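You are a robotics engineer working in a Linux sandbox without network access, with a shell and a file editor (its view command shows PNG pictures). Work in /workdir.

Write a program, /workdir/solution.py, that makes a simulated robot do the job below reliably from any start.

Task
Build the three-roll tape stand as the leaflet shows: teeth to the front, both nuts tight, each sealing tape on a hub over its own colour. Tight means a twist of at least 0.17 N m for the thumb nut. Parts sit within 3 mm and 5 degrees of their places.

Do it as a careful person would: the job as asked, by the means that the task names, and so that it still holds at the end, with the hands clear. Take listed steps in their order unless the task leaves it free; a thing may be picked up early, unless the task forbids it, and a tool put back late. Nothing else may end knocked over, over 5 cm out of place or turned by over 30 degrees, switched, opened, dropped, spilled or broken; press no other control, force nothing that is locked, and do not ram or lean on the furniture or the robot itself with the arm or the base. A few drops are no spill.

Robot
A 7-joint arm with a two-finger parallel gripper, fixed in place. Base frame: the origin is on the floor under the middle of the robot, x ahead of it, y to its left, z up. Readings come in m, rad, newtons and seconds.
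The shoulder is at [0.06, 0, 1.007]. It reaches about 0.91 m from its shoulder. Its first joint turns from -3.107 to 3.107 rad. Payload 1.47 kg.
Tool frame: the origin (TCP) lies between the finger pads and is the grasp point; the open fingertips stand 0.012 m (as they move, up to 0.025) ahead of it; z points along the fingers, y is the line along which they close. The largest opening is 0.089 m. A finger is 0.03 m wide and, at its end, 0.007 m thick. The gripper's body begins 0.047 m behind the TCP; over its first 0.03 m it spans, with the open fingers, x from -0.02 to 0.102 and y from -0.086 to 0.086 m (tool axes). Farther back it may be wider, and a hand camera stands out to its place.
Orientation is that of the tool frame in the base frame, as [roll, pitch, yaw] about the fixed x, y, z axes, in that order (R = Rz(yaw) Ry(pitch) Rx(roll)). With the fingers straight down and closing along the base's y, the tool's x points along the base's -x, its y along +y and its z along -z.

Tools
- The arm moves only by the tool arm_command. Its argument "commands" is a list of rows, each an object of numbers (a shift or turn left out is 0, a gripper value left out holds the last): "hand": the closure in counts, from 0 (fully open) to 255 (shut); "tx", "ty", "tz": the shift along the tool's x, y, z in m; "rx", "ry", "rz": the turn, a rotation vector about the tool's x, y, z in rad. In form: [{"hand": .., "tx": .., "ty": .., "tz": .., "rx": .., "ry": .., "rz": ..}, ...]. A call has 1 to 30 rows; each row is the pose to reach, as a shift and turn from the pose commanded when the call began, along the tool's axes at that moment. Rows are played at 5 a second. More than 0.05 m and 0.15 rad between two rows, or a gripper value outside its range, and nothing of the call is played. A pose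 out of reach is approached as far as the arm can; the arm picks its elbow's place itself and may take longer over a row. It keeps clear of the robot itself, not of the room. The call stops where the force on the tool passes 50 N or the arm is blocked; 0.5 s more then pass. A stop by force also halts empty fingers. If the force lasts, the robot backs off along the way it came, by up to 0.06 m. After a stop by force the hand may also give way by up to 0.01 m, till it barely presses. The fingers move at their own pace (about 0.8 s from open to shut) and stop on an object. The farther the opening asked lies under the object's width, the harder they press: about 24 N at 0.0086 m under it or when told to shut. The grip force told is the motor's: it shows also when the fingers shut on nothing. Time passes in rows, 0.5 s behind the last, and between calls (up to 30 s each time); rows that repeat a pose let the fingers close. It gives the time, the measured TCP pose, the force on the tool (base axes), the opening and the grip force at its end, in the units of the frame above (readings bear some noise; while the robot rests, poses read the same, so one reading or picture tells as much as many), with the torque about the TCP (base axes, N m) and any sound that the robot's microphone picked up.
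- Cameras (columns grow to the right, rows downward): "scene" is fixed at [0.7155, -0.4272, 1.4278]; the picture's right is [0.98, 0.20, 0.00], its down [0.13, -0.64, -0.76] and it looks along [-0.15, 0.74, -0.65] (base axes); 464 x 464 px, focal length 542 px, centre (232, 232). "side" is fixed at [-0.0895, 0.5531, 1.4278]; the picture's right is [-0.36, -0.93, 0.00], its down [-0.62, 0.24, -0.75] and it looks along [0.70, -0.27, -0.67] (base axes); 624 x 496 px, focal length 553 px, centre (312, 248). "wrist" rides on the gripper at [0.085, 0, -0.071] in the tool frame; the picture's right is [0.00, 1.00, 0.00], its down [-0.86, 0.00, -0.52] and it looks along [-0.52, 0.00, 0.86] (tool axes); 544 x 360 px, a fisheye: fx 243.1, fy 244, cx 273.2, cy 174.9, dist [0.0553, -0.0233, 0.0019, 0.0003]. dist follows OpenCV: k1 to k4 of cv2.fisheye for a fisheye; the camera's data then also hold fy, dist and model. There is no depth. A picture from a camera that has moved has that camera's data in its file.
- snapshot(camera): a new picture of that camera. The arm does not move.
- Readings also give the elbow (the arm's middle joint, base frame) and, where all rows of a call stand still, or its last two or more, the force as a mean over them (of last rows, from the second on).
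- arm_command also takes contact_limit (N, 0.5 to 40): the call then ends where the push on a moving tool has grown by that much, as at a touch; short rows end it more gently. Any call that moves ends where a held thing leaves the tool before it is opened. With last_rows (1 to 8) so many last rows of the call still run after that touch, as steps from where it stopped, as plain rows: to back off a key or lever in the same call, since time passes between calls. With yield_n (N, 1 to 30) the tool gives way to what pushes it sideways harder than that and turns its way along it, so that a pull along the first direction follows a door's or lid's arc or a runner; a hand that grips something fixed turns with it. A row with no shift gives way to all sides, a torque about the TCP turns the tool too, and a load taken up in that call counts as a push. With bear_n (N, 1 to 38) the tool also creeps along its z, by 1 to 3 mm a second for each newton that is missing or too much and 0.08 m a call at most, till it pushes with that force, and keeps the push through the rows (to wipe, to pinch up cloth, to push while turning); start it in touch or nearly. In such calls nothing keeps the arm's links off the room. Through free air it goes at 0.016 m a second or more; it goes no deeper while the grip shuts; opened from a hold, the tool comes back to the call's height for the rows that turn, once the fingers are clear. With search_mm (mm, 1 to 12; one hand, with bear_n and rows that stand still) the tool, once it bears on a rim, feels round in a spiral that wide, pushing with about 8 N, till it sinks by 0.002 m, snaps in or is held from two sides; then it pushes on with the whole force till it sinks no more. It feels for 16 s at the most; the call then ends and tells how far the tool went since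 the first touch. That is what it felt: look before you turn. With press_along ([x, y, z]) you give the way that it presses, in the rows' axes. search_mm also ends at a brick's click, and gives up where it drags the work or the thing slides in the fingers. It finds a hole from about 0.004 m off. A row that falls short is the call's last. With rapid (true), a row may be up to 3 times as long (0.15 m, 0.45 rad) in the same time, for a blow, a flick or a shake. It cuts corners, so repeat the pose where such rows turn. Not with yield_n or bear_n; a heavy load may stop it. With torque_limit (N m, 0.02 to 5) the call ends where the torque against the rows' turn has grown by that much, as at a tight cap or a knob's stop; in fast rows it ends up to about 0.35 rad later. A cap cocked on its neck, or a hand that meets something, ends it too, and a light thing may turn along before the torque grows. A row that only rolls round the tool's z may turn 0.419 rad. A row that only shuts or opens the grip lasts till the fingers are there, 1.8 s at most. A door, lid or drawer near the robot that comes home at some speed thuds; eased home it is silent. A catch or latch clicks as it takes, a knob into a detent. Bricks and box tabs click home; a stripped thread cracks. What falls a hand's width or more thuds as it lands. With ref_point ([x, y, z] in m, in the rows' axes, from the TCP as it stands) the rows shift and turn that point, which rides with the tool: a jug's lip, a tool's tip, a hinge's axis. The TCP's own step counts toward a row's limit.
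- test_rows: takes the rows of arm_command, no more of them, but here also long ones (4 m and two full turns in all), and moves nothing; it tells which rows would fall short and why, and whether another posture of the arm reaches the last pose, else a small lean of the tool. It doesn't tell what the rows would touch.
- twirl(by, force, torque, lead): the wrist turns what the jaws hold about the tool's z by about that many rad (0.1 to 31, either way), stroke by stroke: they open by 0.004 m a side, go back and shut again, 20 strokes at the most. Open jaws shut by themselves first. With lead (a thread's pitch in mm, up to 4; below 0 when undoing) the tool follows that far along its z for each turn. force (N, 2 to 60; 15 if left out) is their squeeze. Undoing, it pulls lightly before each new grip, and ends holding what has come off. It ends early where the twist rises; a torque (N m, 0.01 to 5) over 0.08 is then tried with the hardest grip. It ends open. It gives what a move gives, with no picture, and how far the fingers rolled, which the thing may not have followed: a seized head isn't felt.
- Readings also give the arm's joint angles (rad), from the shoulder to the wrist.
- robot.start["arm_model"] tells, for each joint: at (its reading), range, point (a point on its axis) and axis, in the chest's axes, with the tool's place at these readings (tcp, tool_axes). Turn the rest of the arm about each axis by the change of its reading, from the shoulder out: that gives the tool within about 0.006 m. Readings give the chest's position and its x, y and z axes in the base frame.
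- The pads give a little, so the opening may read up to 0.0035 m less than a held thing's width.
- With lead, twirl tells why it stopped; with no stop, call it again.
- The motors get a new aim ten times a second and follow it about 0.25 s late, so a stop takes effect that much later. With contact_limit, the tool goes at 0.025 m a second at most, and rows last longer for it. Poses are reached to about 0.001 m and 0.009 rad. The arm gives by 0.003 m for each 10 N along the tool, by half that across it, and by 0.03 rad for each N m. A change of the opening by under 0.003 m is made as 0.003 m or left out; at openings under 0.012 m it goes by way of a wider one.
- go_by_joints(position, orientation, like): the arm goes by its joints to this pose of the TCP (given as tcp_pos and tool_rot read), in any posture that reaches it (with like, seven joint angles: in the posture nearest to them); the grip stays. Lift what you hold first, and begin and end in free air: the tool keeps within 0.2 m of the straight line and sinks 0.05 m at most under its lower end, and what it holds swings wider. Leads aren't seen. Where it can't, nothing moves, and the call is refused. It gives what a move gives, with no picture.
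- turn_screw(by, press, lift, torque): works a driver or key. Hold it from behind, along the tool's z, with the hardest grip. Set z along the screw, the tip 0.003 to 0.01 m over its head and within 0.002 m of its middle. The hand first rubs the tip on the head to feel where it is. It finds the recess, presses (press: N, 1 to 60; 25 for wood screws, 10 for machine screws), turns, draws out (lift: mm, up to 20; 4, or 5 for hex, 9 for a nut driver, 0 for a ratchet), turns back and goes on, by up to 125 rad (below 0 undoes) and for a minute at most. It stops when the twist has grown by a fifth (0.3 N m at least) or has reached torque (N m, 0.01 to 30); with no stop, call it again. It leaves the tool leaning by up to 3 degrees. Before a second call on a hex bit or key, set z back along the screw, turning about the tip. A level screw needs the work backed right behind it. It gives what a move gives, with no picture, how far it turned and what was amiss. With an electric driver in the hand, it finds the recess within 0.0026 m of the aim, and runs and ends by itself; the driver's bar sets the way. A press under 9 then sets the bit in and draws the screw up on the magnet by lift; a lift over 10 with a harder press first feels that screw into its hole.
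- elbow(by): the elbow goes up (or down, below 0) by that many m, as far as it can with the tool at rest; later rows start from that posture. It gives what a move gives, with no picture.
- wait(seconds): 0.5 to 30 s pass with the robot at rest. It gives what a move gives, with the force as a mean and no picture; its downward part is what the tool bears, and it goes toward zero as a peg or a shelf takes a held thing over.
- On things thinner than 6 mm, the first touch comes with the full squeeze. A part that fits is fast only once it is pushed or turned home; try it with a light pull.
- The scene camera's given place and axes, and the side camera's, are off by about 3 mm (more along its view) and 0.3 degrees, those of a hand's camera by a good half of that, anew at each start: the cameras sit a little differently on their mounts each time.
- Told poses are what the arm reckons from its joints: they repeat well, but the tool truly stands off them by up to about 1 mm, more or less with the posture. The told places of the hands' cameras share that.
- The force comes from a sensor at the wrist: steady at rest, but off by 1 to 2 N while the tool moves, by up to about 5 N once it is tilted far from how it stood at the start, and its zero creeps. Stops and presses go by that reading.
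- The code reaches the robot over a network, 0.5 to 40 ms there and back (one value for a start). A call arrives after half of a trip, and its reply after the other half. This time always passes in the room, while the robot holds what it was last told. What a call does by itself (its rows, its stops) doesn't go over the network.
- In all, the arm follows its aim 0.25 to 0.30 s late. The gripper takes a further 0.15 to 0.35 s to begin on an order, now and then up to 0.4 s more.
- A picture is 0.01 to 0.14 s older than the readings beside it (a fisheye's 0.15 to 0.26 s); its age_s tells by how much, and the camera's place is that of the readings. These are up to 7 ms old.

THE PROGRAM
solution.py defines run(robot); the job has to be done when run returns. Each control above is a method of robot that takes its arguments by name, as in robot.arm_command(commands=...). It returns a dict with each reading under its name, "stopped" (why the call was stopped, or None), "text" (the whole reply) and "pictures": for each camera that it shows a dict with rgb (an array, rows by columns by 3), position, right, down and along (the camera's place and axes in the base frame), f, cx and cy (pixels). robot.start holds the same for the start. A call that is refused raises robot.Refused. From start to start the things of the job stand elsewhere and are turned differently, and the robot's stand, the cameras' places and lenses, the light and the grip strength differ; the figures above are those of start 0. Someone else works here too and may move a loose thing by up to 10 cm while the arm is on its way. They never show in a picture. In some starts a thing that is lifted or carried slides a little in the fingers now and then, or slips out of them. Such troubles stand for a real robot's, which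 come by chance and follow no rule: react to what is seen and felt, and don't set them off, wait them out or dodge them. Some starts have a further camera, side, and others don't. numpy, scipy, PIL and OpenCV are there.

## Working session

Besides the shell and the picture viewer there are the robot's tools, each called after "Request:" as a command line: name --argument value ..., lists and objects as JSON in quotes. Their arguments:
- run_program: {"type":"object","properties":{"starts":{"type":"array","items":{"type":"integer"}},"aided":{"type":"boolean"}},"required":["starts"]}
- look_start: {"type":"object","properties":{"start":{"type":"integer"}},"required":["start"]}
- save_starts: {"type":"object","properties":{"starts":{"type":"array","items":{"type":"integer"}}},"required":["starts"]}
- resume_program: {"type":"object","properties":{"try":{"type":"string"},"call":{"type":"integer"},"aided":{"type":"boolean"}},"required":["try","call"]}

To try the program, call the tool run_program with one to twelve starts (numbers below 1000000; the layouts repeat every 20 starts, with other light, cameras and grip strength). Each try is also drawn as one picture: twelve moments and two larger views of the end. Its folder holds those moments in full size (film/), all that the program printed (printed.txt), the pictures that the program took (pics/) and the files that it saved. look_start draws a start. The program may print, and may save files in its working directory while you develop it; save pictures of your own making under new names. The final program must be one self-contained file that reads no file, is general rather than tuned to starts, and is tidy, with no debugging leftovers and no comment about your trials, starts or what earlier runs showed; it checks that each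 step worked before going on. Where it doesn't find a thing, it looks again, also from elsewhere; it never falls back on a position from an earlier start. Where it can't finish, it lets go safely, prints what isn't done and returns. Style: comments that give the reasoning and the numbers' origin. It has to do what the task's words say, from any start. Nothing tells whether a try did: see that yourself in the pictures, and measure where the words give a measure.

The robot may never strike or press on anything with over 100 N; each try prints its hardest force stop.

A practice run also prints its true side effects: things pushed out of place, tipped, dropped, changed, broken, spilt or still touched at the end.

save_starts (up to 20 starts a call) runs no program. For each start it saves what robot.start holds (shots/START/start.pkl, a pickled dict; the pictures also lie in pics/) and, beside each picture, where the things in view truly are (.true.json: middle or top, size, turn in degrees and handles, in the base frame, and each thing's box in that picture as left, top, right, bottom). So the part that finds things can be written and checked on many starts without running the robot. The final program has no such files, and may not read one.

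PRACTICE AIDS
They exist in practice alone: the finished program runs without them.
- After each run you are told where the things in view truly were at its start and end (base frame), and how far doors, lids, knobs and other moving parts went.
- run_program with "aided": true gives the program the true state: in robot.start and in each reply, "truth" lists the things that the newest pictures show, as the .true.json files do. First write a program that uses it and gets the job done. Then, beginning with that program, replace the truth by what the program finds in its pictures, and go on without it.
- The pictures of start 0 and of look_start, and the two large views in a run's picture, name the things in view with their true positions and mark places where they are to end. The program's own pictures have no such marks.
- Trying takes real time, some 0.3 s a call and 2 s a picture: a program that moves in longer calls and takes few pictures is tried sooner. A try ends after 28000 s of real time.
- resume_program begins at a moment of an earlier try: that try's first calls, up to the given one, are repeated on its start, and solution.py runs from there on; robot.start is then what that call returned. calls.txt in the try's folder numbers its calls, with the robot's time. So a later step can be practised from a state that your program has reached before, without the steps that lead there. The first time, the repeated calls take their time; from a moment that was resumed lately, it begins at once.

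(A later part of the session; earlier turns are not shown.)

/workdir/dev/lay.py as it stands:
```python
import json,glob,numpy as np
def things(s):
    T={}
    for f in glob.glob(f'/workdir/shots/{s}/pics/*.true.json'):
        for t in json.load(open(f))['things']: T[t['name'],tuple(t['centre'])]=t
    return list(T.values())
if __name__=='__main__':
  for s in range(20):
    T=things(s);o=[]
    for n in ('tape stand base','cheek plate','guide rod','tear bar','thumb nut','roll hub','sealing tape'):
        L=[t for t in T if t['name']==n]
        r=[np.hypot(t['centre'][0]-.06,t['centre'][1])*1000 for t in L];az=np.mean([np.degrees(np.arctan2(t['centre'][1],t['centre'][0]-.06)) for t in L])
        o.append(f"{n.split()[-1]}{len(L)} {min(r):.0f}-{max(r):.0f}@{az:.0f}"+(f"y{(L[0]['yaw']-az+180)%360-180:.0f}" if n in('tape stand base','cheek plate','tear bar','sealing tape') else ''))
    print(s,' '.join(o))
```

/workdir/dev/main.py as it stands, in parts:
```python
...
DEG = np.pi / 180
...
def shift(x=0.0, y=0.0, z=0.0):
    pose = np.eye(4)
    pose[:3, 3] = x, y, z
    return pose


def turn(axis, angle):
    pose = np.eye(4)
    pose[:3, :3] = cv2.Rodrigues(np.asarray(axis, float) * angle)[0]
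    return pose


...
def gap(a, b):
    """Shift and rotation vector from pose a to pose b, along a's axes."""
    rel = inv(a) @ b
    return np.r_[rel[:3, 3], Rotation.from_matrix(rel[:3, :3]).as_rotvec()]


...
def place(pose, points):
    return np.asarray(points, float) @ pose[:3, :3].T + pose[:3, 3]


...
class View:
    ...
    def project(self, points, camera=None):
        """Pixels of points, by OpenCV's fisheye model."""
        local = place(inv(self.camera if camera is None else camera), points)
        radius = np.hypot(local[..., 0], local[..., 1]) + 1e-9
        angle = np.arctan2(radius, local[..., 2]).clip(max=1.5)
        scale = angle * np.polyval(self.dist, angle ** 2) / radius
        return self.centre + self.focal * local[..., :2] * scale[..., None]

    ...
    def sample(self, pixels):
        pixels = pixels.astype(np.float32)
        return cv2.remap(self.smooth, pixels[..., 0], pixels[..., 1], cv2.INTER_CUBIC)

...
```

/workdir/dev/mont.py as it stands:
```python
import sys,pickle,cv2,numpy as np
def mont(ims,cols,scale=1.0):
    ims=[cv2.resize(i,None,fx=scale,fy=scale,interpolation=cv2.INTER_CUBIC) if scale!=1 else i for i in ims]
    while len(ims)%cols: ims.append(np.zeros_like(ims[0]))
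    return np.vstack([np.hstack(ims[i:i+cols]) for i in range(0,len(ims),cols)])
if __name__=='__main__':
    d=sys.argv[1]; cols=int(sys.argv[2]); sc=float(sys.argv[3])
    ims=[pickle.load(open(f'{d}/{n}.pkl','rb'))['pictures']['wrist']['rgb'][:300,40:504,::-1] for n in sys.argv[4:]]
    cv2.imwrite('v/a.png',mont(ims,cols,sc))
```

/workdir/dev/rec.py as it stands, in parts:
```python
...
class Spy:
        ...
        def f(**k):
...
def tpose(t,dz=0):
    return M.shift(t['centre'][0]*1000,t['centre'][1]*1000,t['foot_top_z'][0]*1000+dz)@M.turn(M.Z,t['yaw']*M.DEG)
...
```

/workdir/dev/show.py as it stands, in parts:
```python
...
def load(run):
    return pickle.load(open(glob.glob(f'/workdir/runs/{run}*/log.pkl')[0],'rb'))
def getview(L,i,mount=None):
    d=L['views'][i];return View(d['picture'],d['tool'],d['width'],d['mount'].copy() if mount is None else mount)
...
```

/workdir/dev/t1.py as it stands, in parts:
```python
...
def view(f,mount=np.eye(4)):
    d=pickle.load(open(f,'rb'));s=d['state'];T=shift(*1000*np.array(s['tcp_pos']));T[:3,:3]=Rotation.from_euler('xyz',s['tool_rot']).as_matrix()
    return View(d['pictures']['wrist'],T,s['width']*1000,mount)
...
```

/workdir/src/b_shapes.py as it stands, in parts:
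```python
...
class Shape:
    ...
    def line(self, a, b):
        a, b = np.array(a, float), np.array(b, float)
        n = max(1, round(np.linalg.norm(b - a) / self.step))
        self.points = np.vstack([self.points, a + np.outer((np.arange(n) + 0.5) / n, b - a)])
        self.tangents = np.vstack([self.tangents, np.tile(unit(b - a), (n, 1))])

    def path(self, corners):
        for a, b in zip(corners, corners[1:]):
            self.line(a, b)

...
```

View /workdir/start0/pics/000_scene.png

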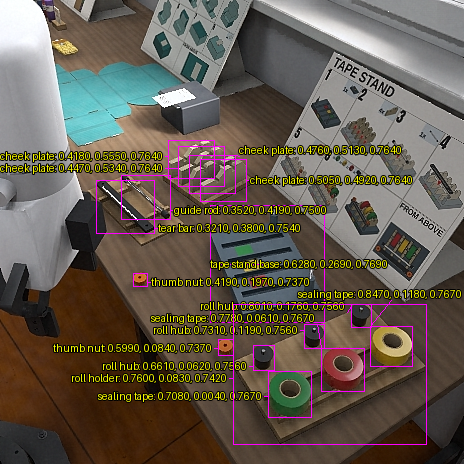

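View /workdir/start0/pics/000_wrist.png

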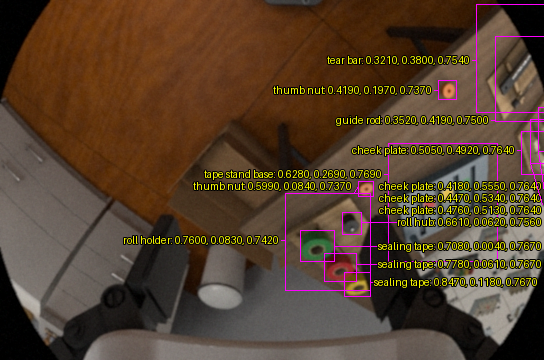

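```bash
cd /workdir/dev && python3 lay.py; python3 - <<'E'
from lay import *
for t in things(0): print(t)
import pickle
for s in range(20):
    d=pickle.load(open(f'/workdir/shots/{s}/start.pkl','rb'))
    print(s,d['tcp_pos'],d['tool_rot'],list(d['pictures']),sorted({t['name'] for t in things(s)}-{'tape stand base','cheek plate','guide rod','tear bar','thumb nut','roll hub','sealing tape'}))
E
```

```text
0 base1 628-628@25y93 plate4 659-663@53y-89 rod1 511-511@55 bar1 461-461@56y-95 nut2 409-546@19 hub3 604-762@10 tape3 648-796@5y-56
1 base1 583-583@36y113 plate4 622-666@60y-113 rod1 493-493@67 bar1 447-447@69y-110 nut2 378-450@33 hub3 524-687@17 tape3 563-717@11y-59
2 base1 621-621@33y-75 plate4 626-656@57y-106 rod1 463-463@56 bar1 414-414@58y-105 nut2 467-517@29 hub3 567-714@17 tape3 616-754@12y-50
3 base1 472-472@-20y5 plate4 478-500@14y-103 rod1 312-312@21 bar1 266-266@25y-116 nut2 307-311@-35 hub3 454-574@-45 tape3 517-626@-50y-36
4 base1 683-683@44y-167 plate4 714-734@64y-101 rod1 581-581@66 bar1 538-538@69y-119 nut2 510-656@40 hub3 570-731@21 tape3 612-764@15y-57
5 base1 579-579@32y-24 plate4 598-602@56y-91 rod1 446-446@61 bar1 405-405@64y-123 nut2 391-430@21 hub3 606-753@12 tape3 655-793@7y-50
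6 base1 535-535@31y-72 plate4 575-600@56y-104 rod1 412-412@61 bar1 378-378@66y-139 nut2 357-420@32 hub3 472-616@10 tape3 525-658@4y-48
7 base1 585-585@31y101 plate4 593-634@57y-113 rod1 463-463@59 bar1 416-416@61y-107 nut2 386-457@27 hub3 529-680@12 tape3 576-718@7y-52
8 base1 687-687@23y134 plate4 617-631@48y-97 rod1 487-487@46 bar1 437-437@47y-97 nut2 491-507@24 hub3 654-808@7 tape3 698-844@2y-54
9 base1 622-622@39y-153 plate4 688-705@61y-99 rod1 528-528@71 bar1 481-481@72y-111 nut2 435-471@36 hub3 584-751@23 tape3 620-779@17y-62
10 base1 469-469@38y-77 plate4 548-572@62y-103 rod1 444-444@75 bar1 397-397@77y-109 nut2 319-378@26 hub3 423-568@14 tape3 476-608@8y-47
11 base1 488-488@-23y151 plate4 480-517@5y-109 rod1 305-305@18 bar1 258-258@21y-107 nut2 256-339@-22 hub3 486-626@-42 tape3 541-670@-48y-45
12 base1 528-528@34y125 plate4 548-588@63y-112 rod1 443-443@70 bar1 401-401@73y-122 nut2 324-399@35 hub3 445-600@9 tape3 492-635@3y-53
13 base1 595-595@36y8 plate4 605-622@61y-81 rod1 483-483@70 bar1 438-438@72y-114 nut2 450-454@42 hub3 517-676@14 tape3 560-710@8y-56
14 base1 558-558@24y-79 plate4 596-601@48y-86 rod1 455-455@55 bar1 409-409@57y-111 nut2 438-494@9 hub3 593-744@12 tape3 639-783@6y-52
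15 base1 581-581@36y25 plate4 610-621@58y-84 rod1 481-481@64 bar1 435-435@67y-113 nut2 361-377@33 hub3 519-693@19 tape3 545-713@12y-69
16 base1 493-493@41y-80 plate4 584-615@62y-107 rod1 460-460@72 bar1 420-420@75y-126 nut2 335-373@34 hub3 457-609@15 tape3 505-646@8y-51
17 base1 548-548@32y-71 plate4 569-609@59y-111 rod1 443-443@66 bar1 397-397@68y-110 nut2 374-441@29 hub3 537-698@14 tape3 577-730@8y-58
18 base1 484-484@-24y53 plate4 474-479@9y-88 rod1 334-334@17 bar1 289-289@21y-116 nut2 308-317@-37 hub3 499-608@-48 tape3 565-663@-52y-33
19 base1 603-603@34y-98 plate4 667-670@61y-90 rod1 517-517@66 bar1 468-468@67y-97 nut2 433-471@30 hub3 595-765@19 tape3 624-789@13y-66
{'name': 'tape stand base', 'centre': [0.628, 0.269, 0.769], 'size': [0.208, 0.144, 0.079], 'yaw': 118.0, 'tilt': 0, 'foot_top_z': [0.73, 0.809], 'box': [210, 205, 324, 322]}
{'name': 'cheek plate', 'centre': [0.418, 0.555, 0.764], 'size': [0.012, 0.12, 0.056], 'yaw': -36.0, 'tilt': 0, 'foot_top_z': [0.736, 0.792], 'box': [168, 140, 214, 178]}
{'name': 'cheek plate', 'centre': [0.447, 0.534, 0.764], 'size': [0.012, 0.12, 0.056], 'yaw': -36.0, 'tilt': 0, 'foot_top_z': [0.736, 0.792], 'box': [178, 146, 224, 186]}
{'name': 'cheek plate', 'centre': [0.476, 0.513, 0.764], 'size': [0.012, 0.12, 0.056], 'yaw': 144.0, 'tilt': 0, 'foot_top_z': [0.736, 0.792], 'box': [189, 155, 235, 193]}
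{'name': 'cheek plate', 'centre': [0.505, 0.492, 0.764], 'size': [0.012, 0.12, 0.056], 'yaw': -36.0, 'tilt': 0, 'foot_top_z': [0.736, 0.792], 'box': [200, 159, 246, 201]}
{'name': 'sealing tape', 'centre': [0.778, 0.061, 0.767], 'size': [0.058, 0.058, 0.024], 'yaw': -51.0, 'tilt': 0, 'foot_top_z': [0.755, 0.779], 'box': [321, 348, 364, 391]}
{'name': 'roll hub', 'centre': [0.661, 0.062, 0.756], 'size': [0.031, 0.031, 0.04], 'yaw': -51.0, 'tilt': 0, 'foot_top_z': [0.736, 0.776], 'box': [253, 345, 274, 370]}
{'name': 'sealing tape', 'centre': [0.847, 0.118, 0.767], 'size': [0.058, 0.058, 0.024], 'yaw': -51.0, 'tilt': 0, 'foot_top_z': [0.755, 0.779], 'box': [370, 326, 412, 366]}
{'name': 'roll hub', 'centre': [0.731, 0.119, 0.756], 'size': [0.031, 0.031, 0.04], 'yaw': -51.0, 'tilt': 0, 'foot_top_z': [0.736, 0.776], 'box': [304, 324, 324, 348]}
{'name': 'sealing tape', 'centre': [0.708, 0.004, 0.767], 'size': [0.058, 0.058, 0.024], 'yaw': -51.0, 'tilt': 0, 'foot_top_z': [0.755, 0.779], 'box': [268, 371, 311, 417]}
{'name': 'roll hub', 'centre': [0.801, 0.176, 0.756], 'size': [0.031, 0.031, 0.04], 'yaw': -51.0, 'tilt': 0, 'foot_top_z': [0.736, 0.776], 'box': [351, 304, 371, 327]}
{'name': 'guide rod', 'centre': [0.352, 0.419, 0.75], 'size': [0.17, 0.014, 0.014], 'yaw': -39.0, 'tilt': 9, 'foot_top_z': [0.742, 0.758], 'box': [121, 175, 170, 219]}
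{'name': 'tear bar', 'centre': [0.321, 0.38, 0.754], 'size': [0.2, 0.02, 0.015], 'yaw': -39.0, 'tilt': 0, 'foot_top_z': [0.746, 0.761], 'box': [96, 180, 154, 233]}
{'name': 'thumb nut', 'centre': [0.419, 0.197, 0.737], 'size': [0.024, 0.024, 0.014], 'yaw': -133.0, 'tilt': 0, 'foot_top_z': [0.73, 0.744], 'box': [133, 273, 147, 286]}
{'name': 'thumb nut', 'centre': [0.599, 0.084, 0.737], 'size': [0.024, 0.024, 0.014], 'yaw': -1.0, 'tilt': 0, 'foot_top_z': [0.73, 0.744], 'box': [218, 339, 233, 355]}
{'name': 'roll holder', 'centre': [0.76, 0.083, 0.742], 'size': [0.14, 0.256, 0.025], 'yaw': -51.0, 'tilt': 0, 'foot_top_z': [0.73, 0.755], 'box': [233, 304, 426, 444]}
0 [0.4571, -0.0758, 1.0022] [-3.14, 0.0, -3.138] ['scene', 'wrist', 'side'] ['roll holder']
1 [0.4549, -0.0861, 1.0794] [-3.141, 0.0, 3.142] ['scene', 'wrist', 'side'] []
2 [0.3097, 0.3152, 1.0476] [-3.141, 0.002, -3.142] ['scene', 'wrist', 'side'] ['bar holder']
3 [0.4554, -0.0868, 1.0131] [-3.14, 0.002, -3.142] ['scene', 'wrist', 'side'] ['cheek holder']
4 [0.4268, 0.321, 1.0267] [3.142, 0.0, 3.141] ['scene', 'wrist', 'side'] ['bar holder']
5 [0.3703, 0.1235, 1.088] [-3.14, 0.0, -3.14] ['scene', 'wrist', 'side'] []
6 [0.416, 0.1627, 1.0728] [3.14, -0.002, 3.138] ['scene', 'wrist', 'side'] ['roll holder']
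7 [0.1887, 0.3473, 1.0379] [-3.142, 0.0, -3.141] ['scene', 'wrist', 'side'] ['bar holder']
8 [0.521, 0.0038, 0.9959] [3.142, 0.0, -3.14] ['scene', 'wrist', 'side'] ['roll holder']
9 [0.288, 0.3071, 1.058] [3.14, 0.0, -3.14] ['scene', 'wrist', 'side'] ['bar holder']
10 [0.128, 0.5114, 1.0028] [-3.141, -0.002, 3.141] ['scene', 'wrist', 'side'] ['bar holder']
11 [0.3915, -0.235, 1.0443] [-3.142, -0.002, 3.14] ['scene', 'wrist', 'side'] ['roll holder']
12 [0.1322, 0.3649, 1.0838] [-3.14, 0.002, -3.14] ['scene', 'wrist', 'side'] ['bar holder']
13 [0.4233, 0.1184, 1.0467] [3.142, 0.002, -3.141] ['scene', 'wrist', 'side'] ['roll holder']
14 [0.4242, 0.324, 1.0099] [3.141, 0.0, 3.142] ['scene', 'wrist', 'side'] ['cheek holder']
15 [0.2839, 0.388, 1.0806] [-3.141, 0.0, -3.141] ['scene', 'wrist', 'side'] ['bar holder']
16 [0.46, -0.0523, 1.0726] [3.142, 0.0, -3.14] ['scene', 'wrist', 'side'] ['roll holder']
17 [0.4525, -0.098, 1.0137] [-3.141, 0.002, -3.14] ['scene', 'wrist', 'side'] ['roll holder']
18 [0.3016, -0.4251, 1.0264] [-3.142, 0.0, 3.14] ['scene', 'wrist', 'side'] ['roll holder']
19 [0.2098, 0.33, 1.0482] [3.142, 0.0, 3.142] ['scene', 'wrist', 'side'] ['bar holder']
```

```bash
cd /workdir/dev && python3 - <<'E'
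import cv2,pickle
from mont import mont
ims=[]
for s in range(20):
    d=pickle.load(open(f'/workdir/shots/{s}/start.pkl','rb'))
    im=d['pictures']['scene']['rgb'][:,:,::-1].copy()
    im=cv2.resize(im,(380,380),interpolation=cv2.INTER_AREA)
    cv2.putText(im,str(s),(5,20),0,.7,(0,255,255),2);ims.append(im)
cv2.imwrite('/workdir/v/a.png',mont(ims,5))
E
```

```text
(no output)
```

View /workdir/v/a.png

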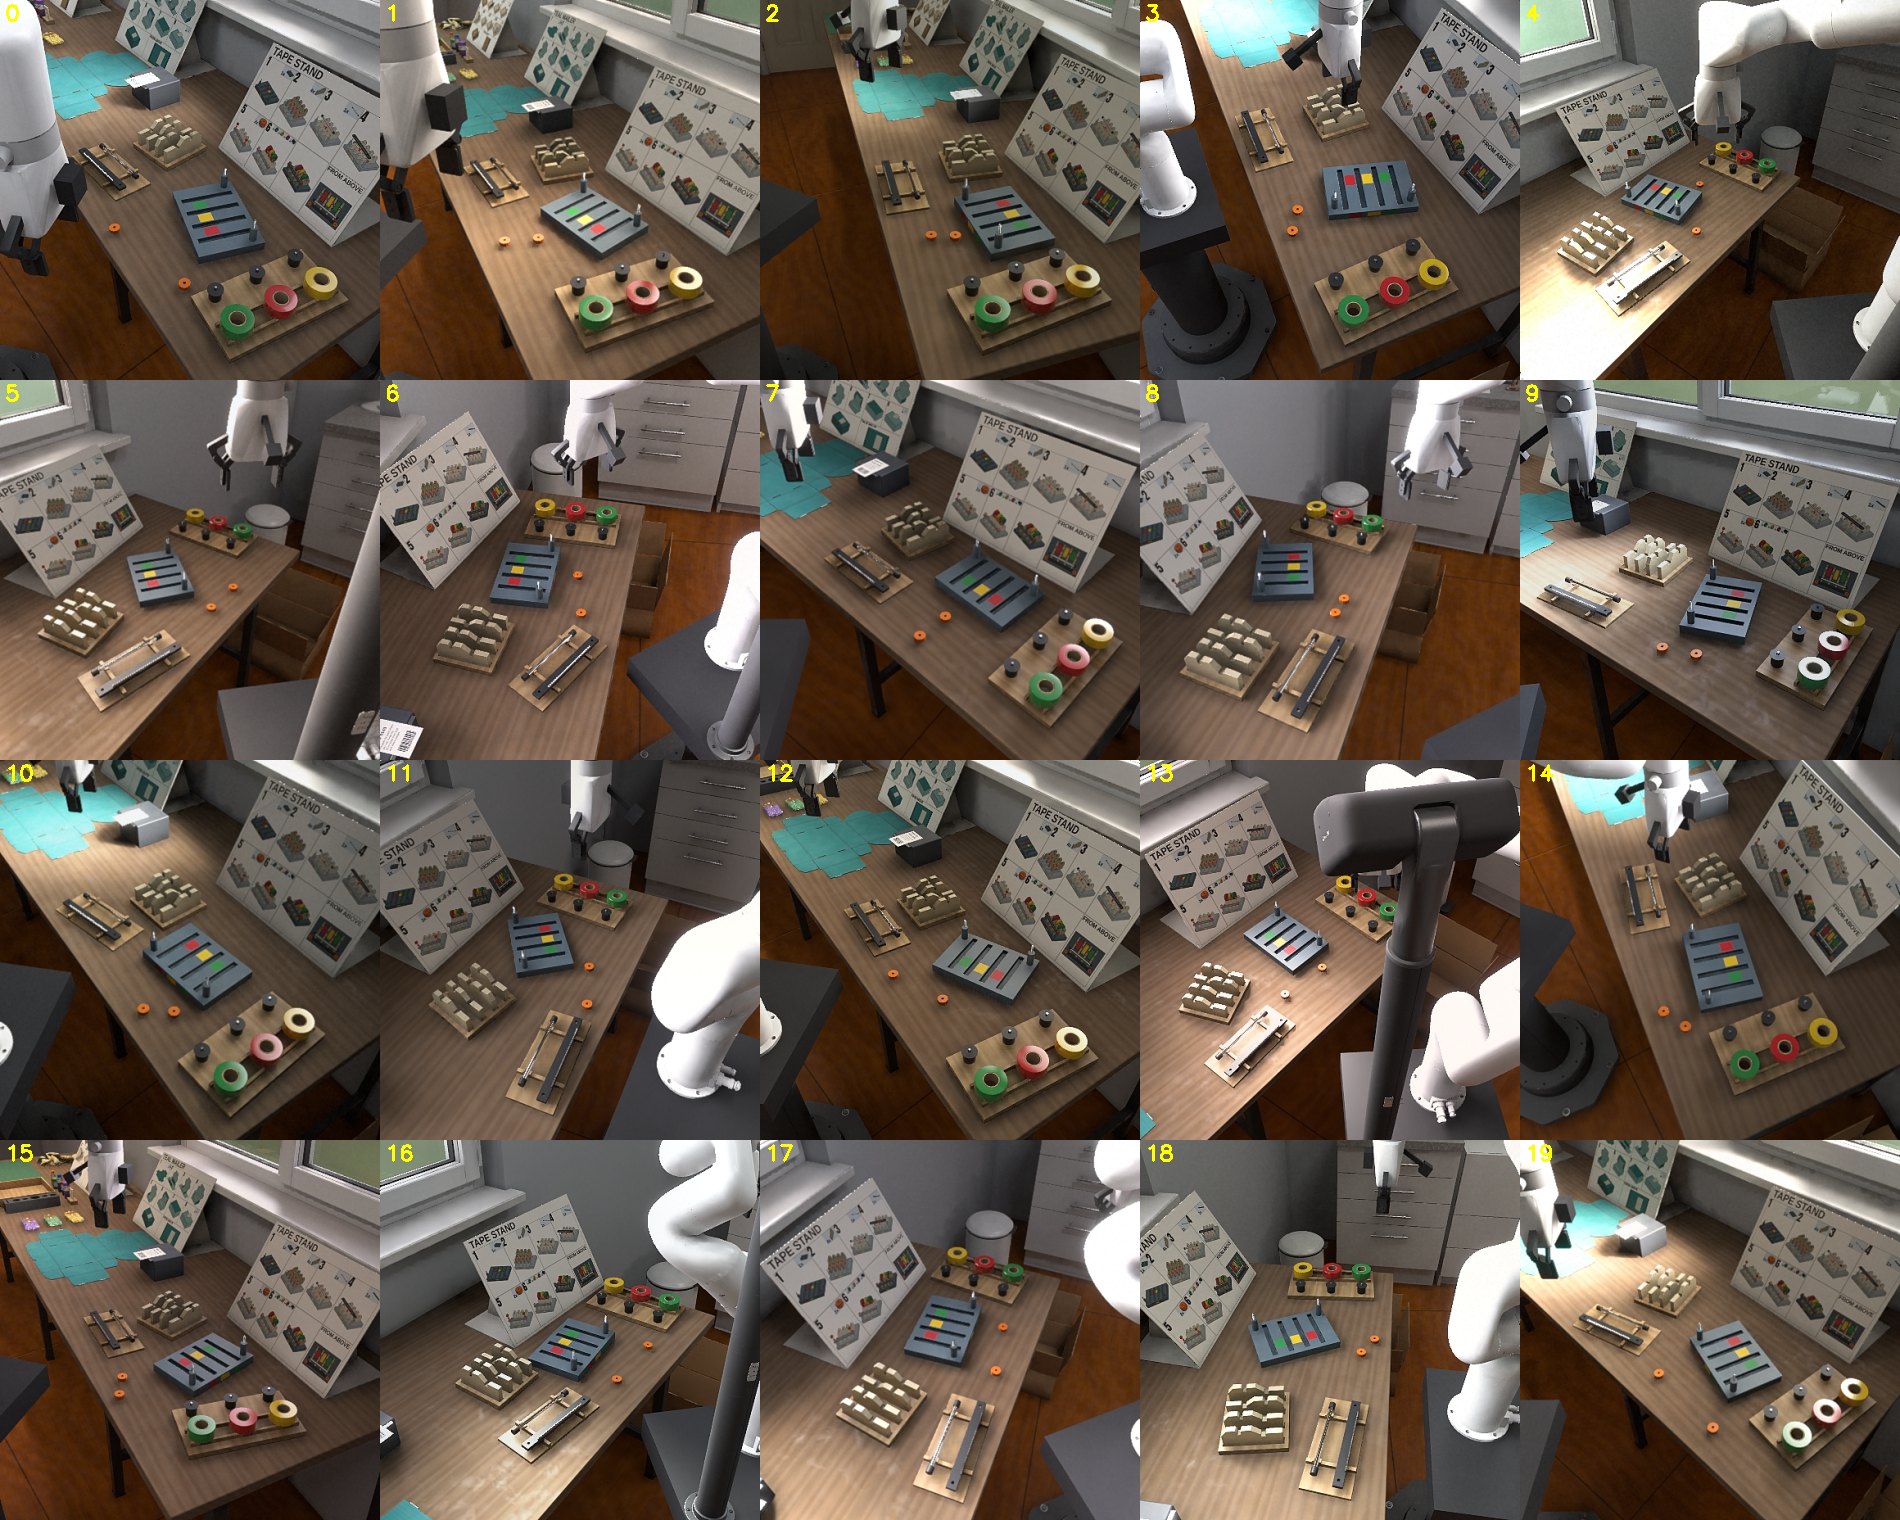

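```bash
cd /workdir && grep -H NOTE runs/016_*/log.txt | sed 's/runs\/016_//; s/\/log.txt:NOTE//' | cut -c1-330; grep -H -i "moved\|slid" runs/015_*/printed.txt runs/015_*/log.txt 2>/dev/null | cut -c1-250 | head
```

```text
start1 slid thumb nut [ 2.9 -0.3 -1.5] 0 w 24.0 view 42
start1 slid thumb nut [ 2.4 -0.5 -2.3] 0 w 24.0 view 43
start2 DROP fit_rod as stopped on its way: the held thing left the too from [494.2 339.  836.5] base [578.1 344.1] [('guide rod', (0.396, 0.264, 0.735), 48.0, 153)]
start4 slid cheek plate [-2.9  0.1 12.3] 1 w 11.9 view 19
start4 slid cheek plate [-2.7  0.6 11.8] 0 w 11.9 view 20
start4 slid cheek plate [-2.4  0.5 12.8] 0 w 11.9 view 21
start4 moved thumb nut [404. 376. 737.] [0.413, 0.375, 0.737] 142.0 tool [404.  376.  833.3]
start4 DROP fit_roll ped: stopped in row 5: the held thing left the too from [722.6 181.1 856.1] base [519.3 387.4] [('roll hub', (0.606, 0.164, 0.756), -42.0, 0), ('roll hub', (0.711, 0.182, 0.767), -47.0, 1), ('sealing tape', (0.663, 0.115, 0.767), -42.0, 0), ('sealing tape', (0.71, 0.183, 0.767), -45.0, 0)]
start4 DROP fit_roll ped: stopped in row 4: the held thing left the too from [781.  249.3 855. ] base [519.3 387.4] [('roll hub', (0.606, 0.164, 0.756), -42.0, 0), ('roll hub', (0.71, 0.182, 0.767), -47.0, 1), ('roll hub', (0.769, 0.235, 0.767), -35.0, 0), ('sealing tape', (0.662, 0.115, 0.767), -41.0, 0), ('sealing tape', (0.71
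start5 slid cheek plate [-2.  -0.3  5.8] 0 w 11.9 view 24
start5 slid cheek plate [0.1 0.  5.6] 0 w 11.9 view 25
start5 DROP fit_roll a pose is out of reach from [557.3 330.8 876. ] base [553.1 303.5] [('roll hub', (0.508, 0.321, 0.79), -81.0, 90), ('roll hub', (0.539, 0.327, 0.812), -65.0, 44), ('sealing tape', (0.504, 0.321, 0.789), -81.0, 90), ('sealing tape', (0.538, 0.326, 0.812), -62.0, 44)]
start5 DROP fit_roll a pose is out of reach from [598.  337.  876.2] base [553.1 303.5] [('roll hub', (0.508, 0.321, 0.79), -81.0, 90), ('roll hub', (0.539, 0.326, 0.812), -66.0, 45), ('roll hub', (0.596, 0.323, 0.812), -29.0, 0), ('sealing tape', (0.505, 0.321, 0.789), -81.0, 89), ('sealing tape', (0.539, 0.326, 0.812), -61.0, 
start7 slid cheek plate [ 0.1 -0.9  3.6] 0 w 12.0 view 6
start7 slid cheek plate [ 1.7 -0.2  5. ] 0 w 12.0 view 7
start7 DROP fit_plate ped: stopped in row 5: the held thing left the too from [423.6 467.9 872.9] base [562.  300.2] [('cheek plate', (0.404, 0.492, 0.75), -56.0, 90), ('cheek plate', (0.548, 0.317, 0.772), 132.0, 0), ('cheek plate', (0.576, 0.286, 0.772), 132.0, 0)]
start7 slid thumb nut [ 2.2 -1.  -2.5] 0 w 23.2 view 42
start7 slid sealing tape [4.5 0.6 3. ] 86 w 55.9 view 61
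start7 DROP fit_roll ped: stopped in row 4: the held thing left the too from [636.8  17.6 862.2] base [561.4 300.4] [('roll hub', (0.571, 0.254, 0.79), 42.0, 90), ('roll hub', (0.634, 0.019, 0.767), -42.0, 0), ('sealing tape', (0.635, 0.019, 0.767), -47.0, 0)]
```

```bash
cd /workdir && cat runs/007_start4/solution.py | head -40; cd dev; python3 - <<'E'
from t1 import *
from mont import mont
ims=[]
for s in (4,13,18):
  for i in range(3):
    v=view(f'../runs/007_start{s}/survey{i}.pkl');ims.append(v.rgb[:320,:,::-1]);print(v.tool[:3,3].round(),v.tool[:3,0].round(2),v.tool[:3,2].round(2))
cv2.imwrite('/workdir/v/a.png',mont(ims,3))
E
```

```text
import sys,os
sys.path.insert(0,'/workdir/dev')
from mv import *
def run(robot):
    a=Arm(robot); T={}
    def snap(name):
        a.up(robot.arm_command(commands=[{'tx':0}])); d=robot.snapshot(camera='wrist'); d['state']=a.d; pickle.dump(d,open(name+'.pkl','wb'))
        for t in d['truth']: T[t['name'],tuple(t['centre'])]=t
    for t in robot.start['truth']: T[t['name'],tuple(t['centre'])]=t
    for i,az in enumerate(np.radians([-35,10,55])):
        a.go([.06+.43*np.cos(az),.43*np.sin(az),1.08],down(az+np.pi,0.15)); snap(f'survey{i}')
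    pickle.dump(list(T.values()),open('truth.pkl','wb'))
    def near(yaw,c,sym):
        az=np.arctan2(c[1],c[0]-.06); want=az+np.pi+1.0
        return want+(yaw-want+sym/2)%sym-sym/2
    for n,off,sym in (('cheek plate',90,np.pi),('guide rod',0,np.pi),('tear bar',0,np.pi),('thumb nut',0,.1),('tape stand base',90,np.pi),('roll hub',0,.1),('sealing tape',0,.1)):
        t=[t for t in T.values() if t['name']==n][0]; c=t['centre']; R=down(near(np.radians(t['yaw']+off),c,sym))
        a.go([c[0],c[1],t['foot_top_z'][1]+.085],R); snap(n.split()[-1]+'0')
        a.go([c[0],c[1],t['foot_top_z'][1]+.035],R); snap(n.split()[-1]+'1')
        a.go([c[0],c[1],.9],R)
    r=robot.test_rows(commands=[{'rz':1.5},{'rz':3.0},{'rz':3.0,'tx':0.8}]); print(r)
[ 412. -247. 1080.] [-0.81  0.57  0.15] [-0.12  0.08 -0.99]
[ 484.   74. 1082.] [-0.97 -0.17  0.15] [-0.15 -0.02 -0.99]
[ 305.  352. 1080.] [-0.56 -0.81  0.15] [-0.08 -0.12 -0.99]
[ 411. -247. 1080.] [-0.81  0.56  0.15] [-0.12  0.09 -0.99]
[ 485.   75. 1080.] [-0.97 -0.17  0.15] [-0.15 -0.03 -0.99]
[ 307.  352. 1080.] [-0.56 -0.81  0.15] [-0.09 -0.13 -0.99]
[ 412. -246. 1080.] [-0.81  0.57  0.15] [-0.12  0.08 -0.99]
[ 484.   74. 1080.] [-0.97 -0.17  0.15] [-0.15 -0.02 -0.99]
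[ 306.  351. 1080.] [-0.56 -0.81  0.15] [-0.09 -0.12 -0.99]
```

View /workdir/v/a.png

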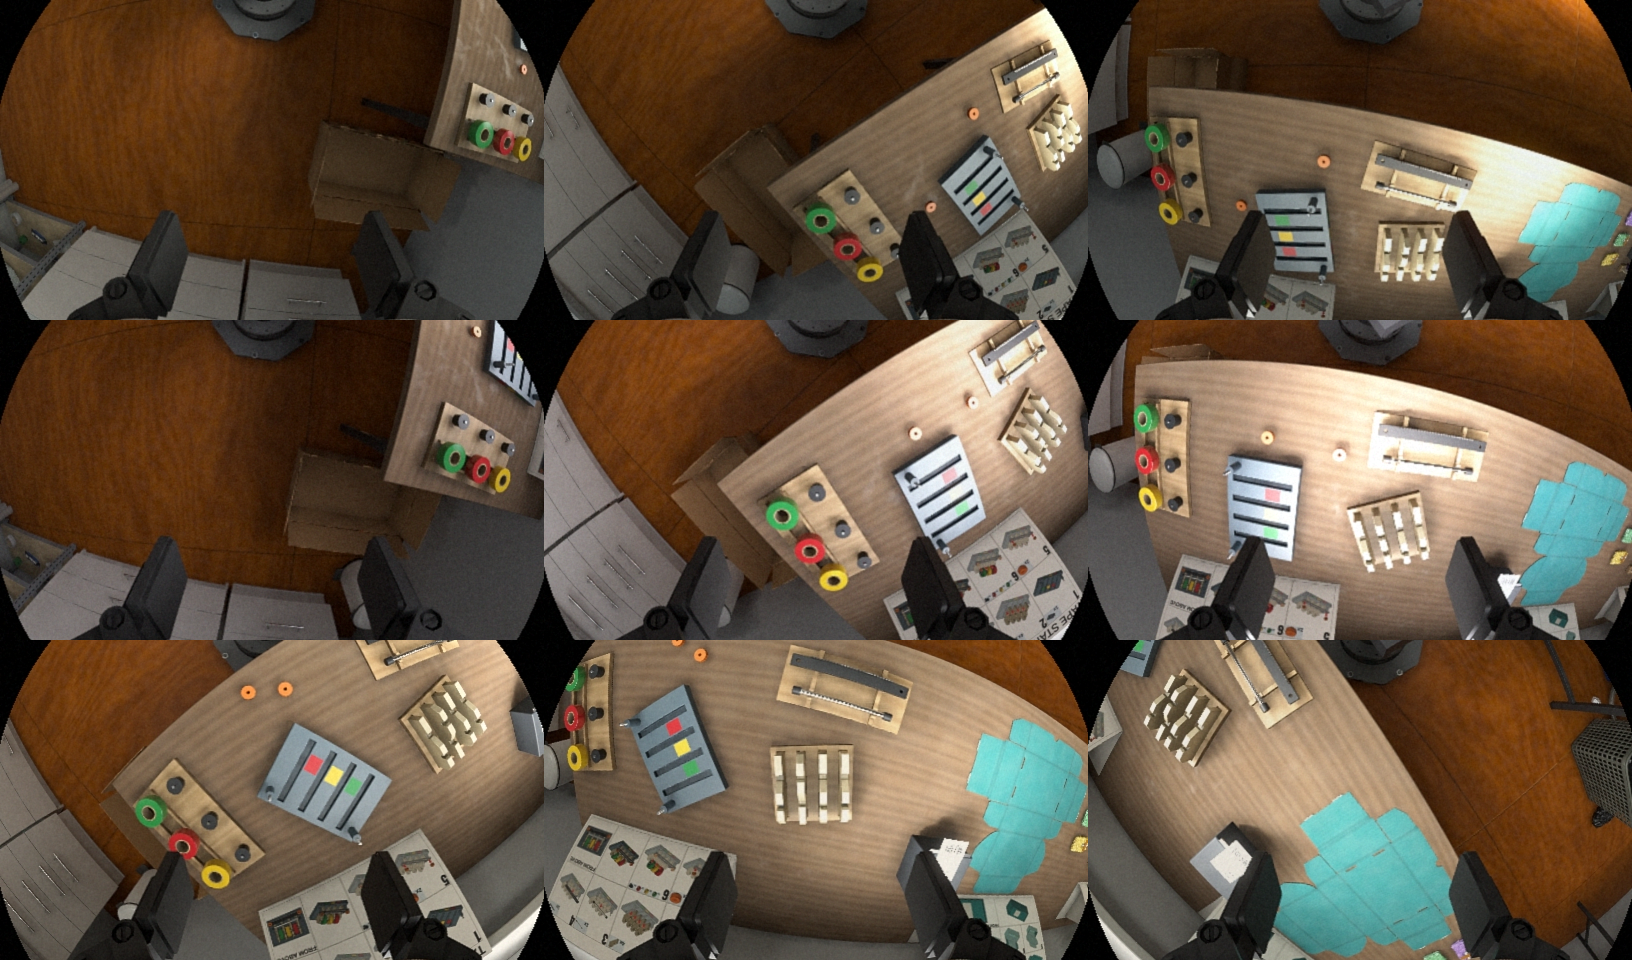

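```bash
cd /workdir/dev && python3 - <<'E'
from show import *
from lay import things
import rec
for s in range(20):
    T=things(s)
    for h in T:
        if 'holder' in h['name']:
            H=rec.tpose(h)
            if s in (0,2,3,4,6,7,14):
              print(s,h['name'],h['size'],h['foot_top_z'])
              for t in T:
                g=gap(H,rec.tpose(t))
                if t is not h and abs(g[:2]).max()<130: print('   ',t['name'],g[:3].round(0),round(g[5]/DEG),t['tilt'])
E
python3 - <<'E'
import pickle,cv2,sys
sys.path.insert(0,'/workdir/dev')
from mont import mont
ims=[pickle.load(open(f'/workdir/runs/007_start18/{n}.pkl','rb'))['pictures']['wrist']['rgb'][:312,40:504,::-1] for n in ('rod0','bar0','plate0','hub0')]
cv2.imwrite('/workdir/v/a.png',mont(ims,2,1.8))
E
```

```text
0 roll holder [0.14, 0.256, 0.025] [0.73, 0.755]
    sealing tape [28.  0. 25.] 0 0
    roll hub [-46. -90.   6.] 0 0
    sealing tape [28. 90. 25.] 0 0
    roll hub [-46.   0.   6.] 0 0
    sealing tape [ 29. -90.  25.] 0 0
    roll hub [-46.  90.   6.] 0 0
    thumb nut [-102. -124.    0.] 50 0
2 bar holder [0.22, 0.1, 0.021] [0.73, 0.751]
    guide rod [-0. 28. 12.] 0 9
    tear bar [ -1. -23.  16.] 0 0
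3 cheek holder [0.144, 0.14, 0.014] [0.73, 0.744]
    cheek plate [-54.  -0.   6.] 0 0
    cheek plate [-18.   0.   6.] 0 0
    cheek plate [18.  1.  6.] 180 0
    cheek plate [54.  1.  6.] 0 0
4 bar holder [0.22, 0.1, 0.021] [0.73, 0.751]
    guide rod [ 0. 27. 12.] 0 9
    tear bar [ -0. -22.  16.] 0 0
6 roll holder [0.14, 0.256, 0.025] [0.73, 0.755]
    sealing tape [29.  0. 25.] 0 0
    roll hub [-45. -90.   6.] 0 0
    sealing tape [28. 91. 25.] 0 0
    roll hub [-45.  -1.   6.] 0 0
    sealing tape [ 30. -90.  25.] 0 0
    roll hub [-47.  90.   6.] 0 0
7 bar holder [0.22, 0.1, 0.021] [0.73, 0.751]
    guide rod [ 0. 28. 12.] 0 9
    tear bar [  0. -21.  16.] 0 0
14 cheek holder [0.144, 0.14, 0.014] [0.73, 0.744]
    cheek plate [-53.   0.   6.] 0 0
    cheek plate [-18.   0.   6.] 0 0
    cheek plate [18. -1.  6.] 180 0
    cheek plate [54. -1.  6.] 0 0
```

View /workdir/v/a.png

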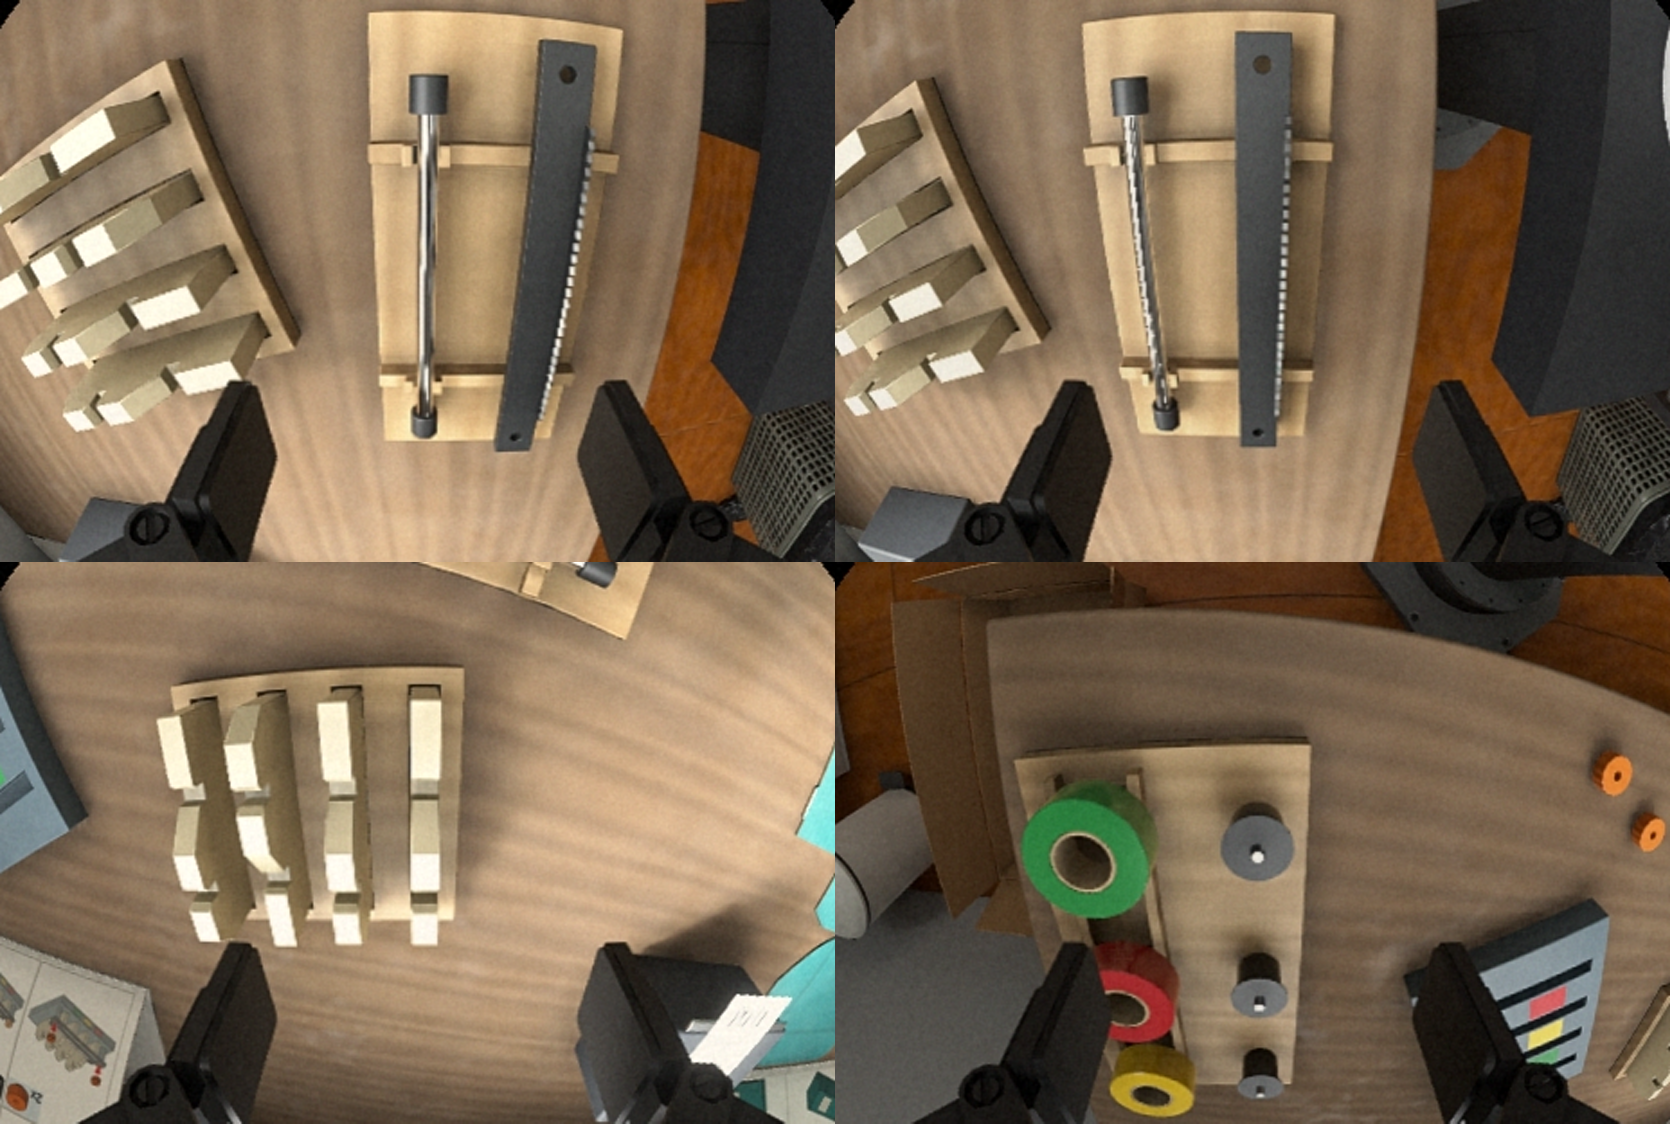

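```bash
cd /workdir/dev && python3 - <<'E'
from show import *
from lay import things
import rec
from t1 import view
def ortho(v,H,z,hx,hy,sc=3):
    xs,ys=np.meshgrid(np.arange(-hx*sc,hx*sc)/sc,-np.arange(-hy*sc,hy*sc)/sc)
    P=place(H,np.dstack([xs,ys,np.full_like(xs,z)]))
    im=np.ascontiguousarray(v.sample(v.project(P))[:,:,::-1].clip(0,255).astype(np.uint8))
    for x in range(-hx//10*10+10,hx,10): cv2.line(im,((x+hx)*sc,0),((x+hx)*sc,14 if x%50==0 else 6),(0,255,255),1)
    for y in range(-hy//10*10+10,hy,10): cv2.line(im,(0,(hy-y)*sc),(14 if y%50==0 else 6,(hy-y)*sc),(0,255,255),1)
    return im
T=things(18)
bar=rec.tpose([t for t in T if t['name']=='tear bar'][0])@shift(0,22,-16)
hold=rec.tpose([t for t in T if t['name']=='roll holder'][0])@turn(Z,np.pi/2)
ims=[ortho(view('../runs/007_start18/bar0.pkl'),bar,16,140,80),ortho(view('../runs/007_start18/tape0.pkl'),hold,25,140,80)]
L=load('015_start3');T=things(3)
tp=[t for t in T if t['name']=='sealing tape'];H=np.mean([rec.tpose(t) for t in tp],0)@shift(-28.5,0,-25)@turn(Z,np.pi/2)
print(len(L['views']),[f['views'] for f in L['fits'] if f['shape']=='roll hub'][-8:])
n=[f['views'] for f in L['fits'] if f['shape']=='roll hub'][-1][0]
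ims+=[ortho(getview(L,n),H,25,140,80),cv2.resize(getview(L,n).rgb[:311,:,::-1],(840,480))]
cv2.imwrite('/workdir/v/a.png',mont(ims,2))
E
```

```text
90 [[69], [70], [77], [77, 78], [79], [81], [82], [83]]
```

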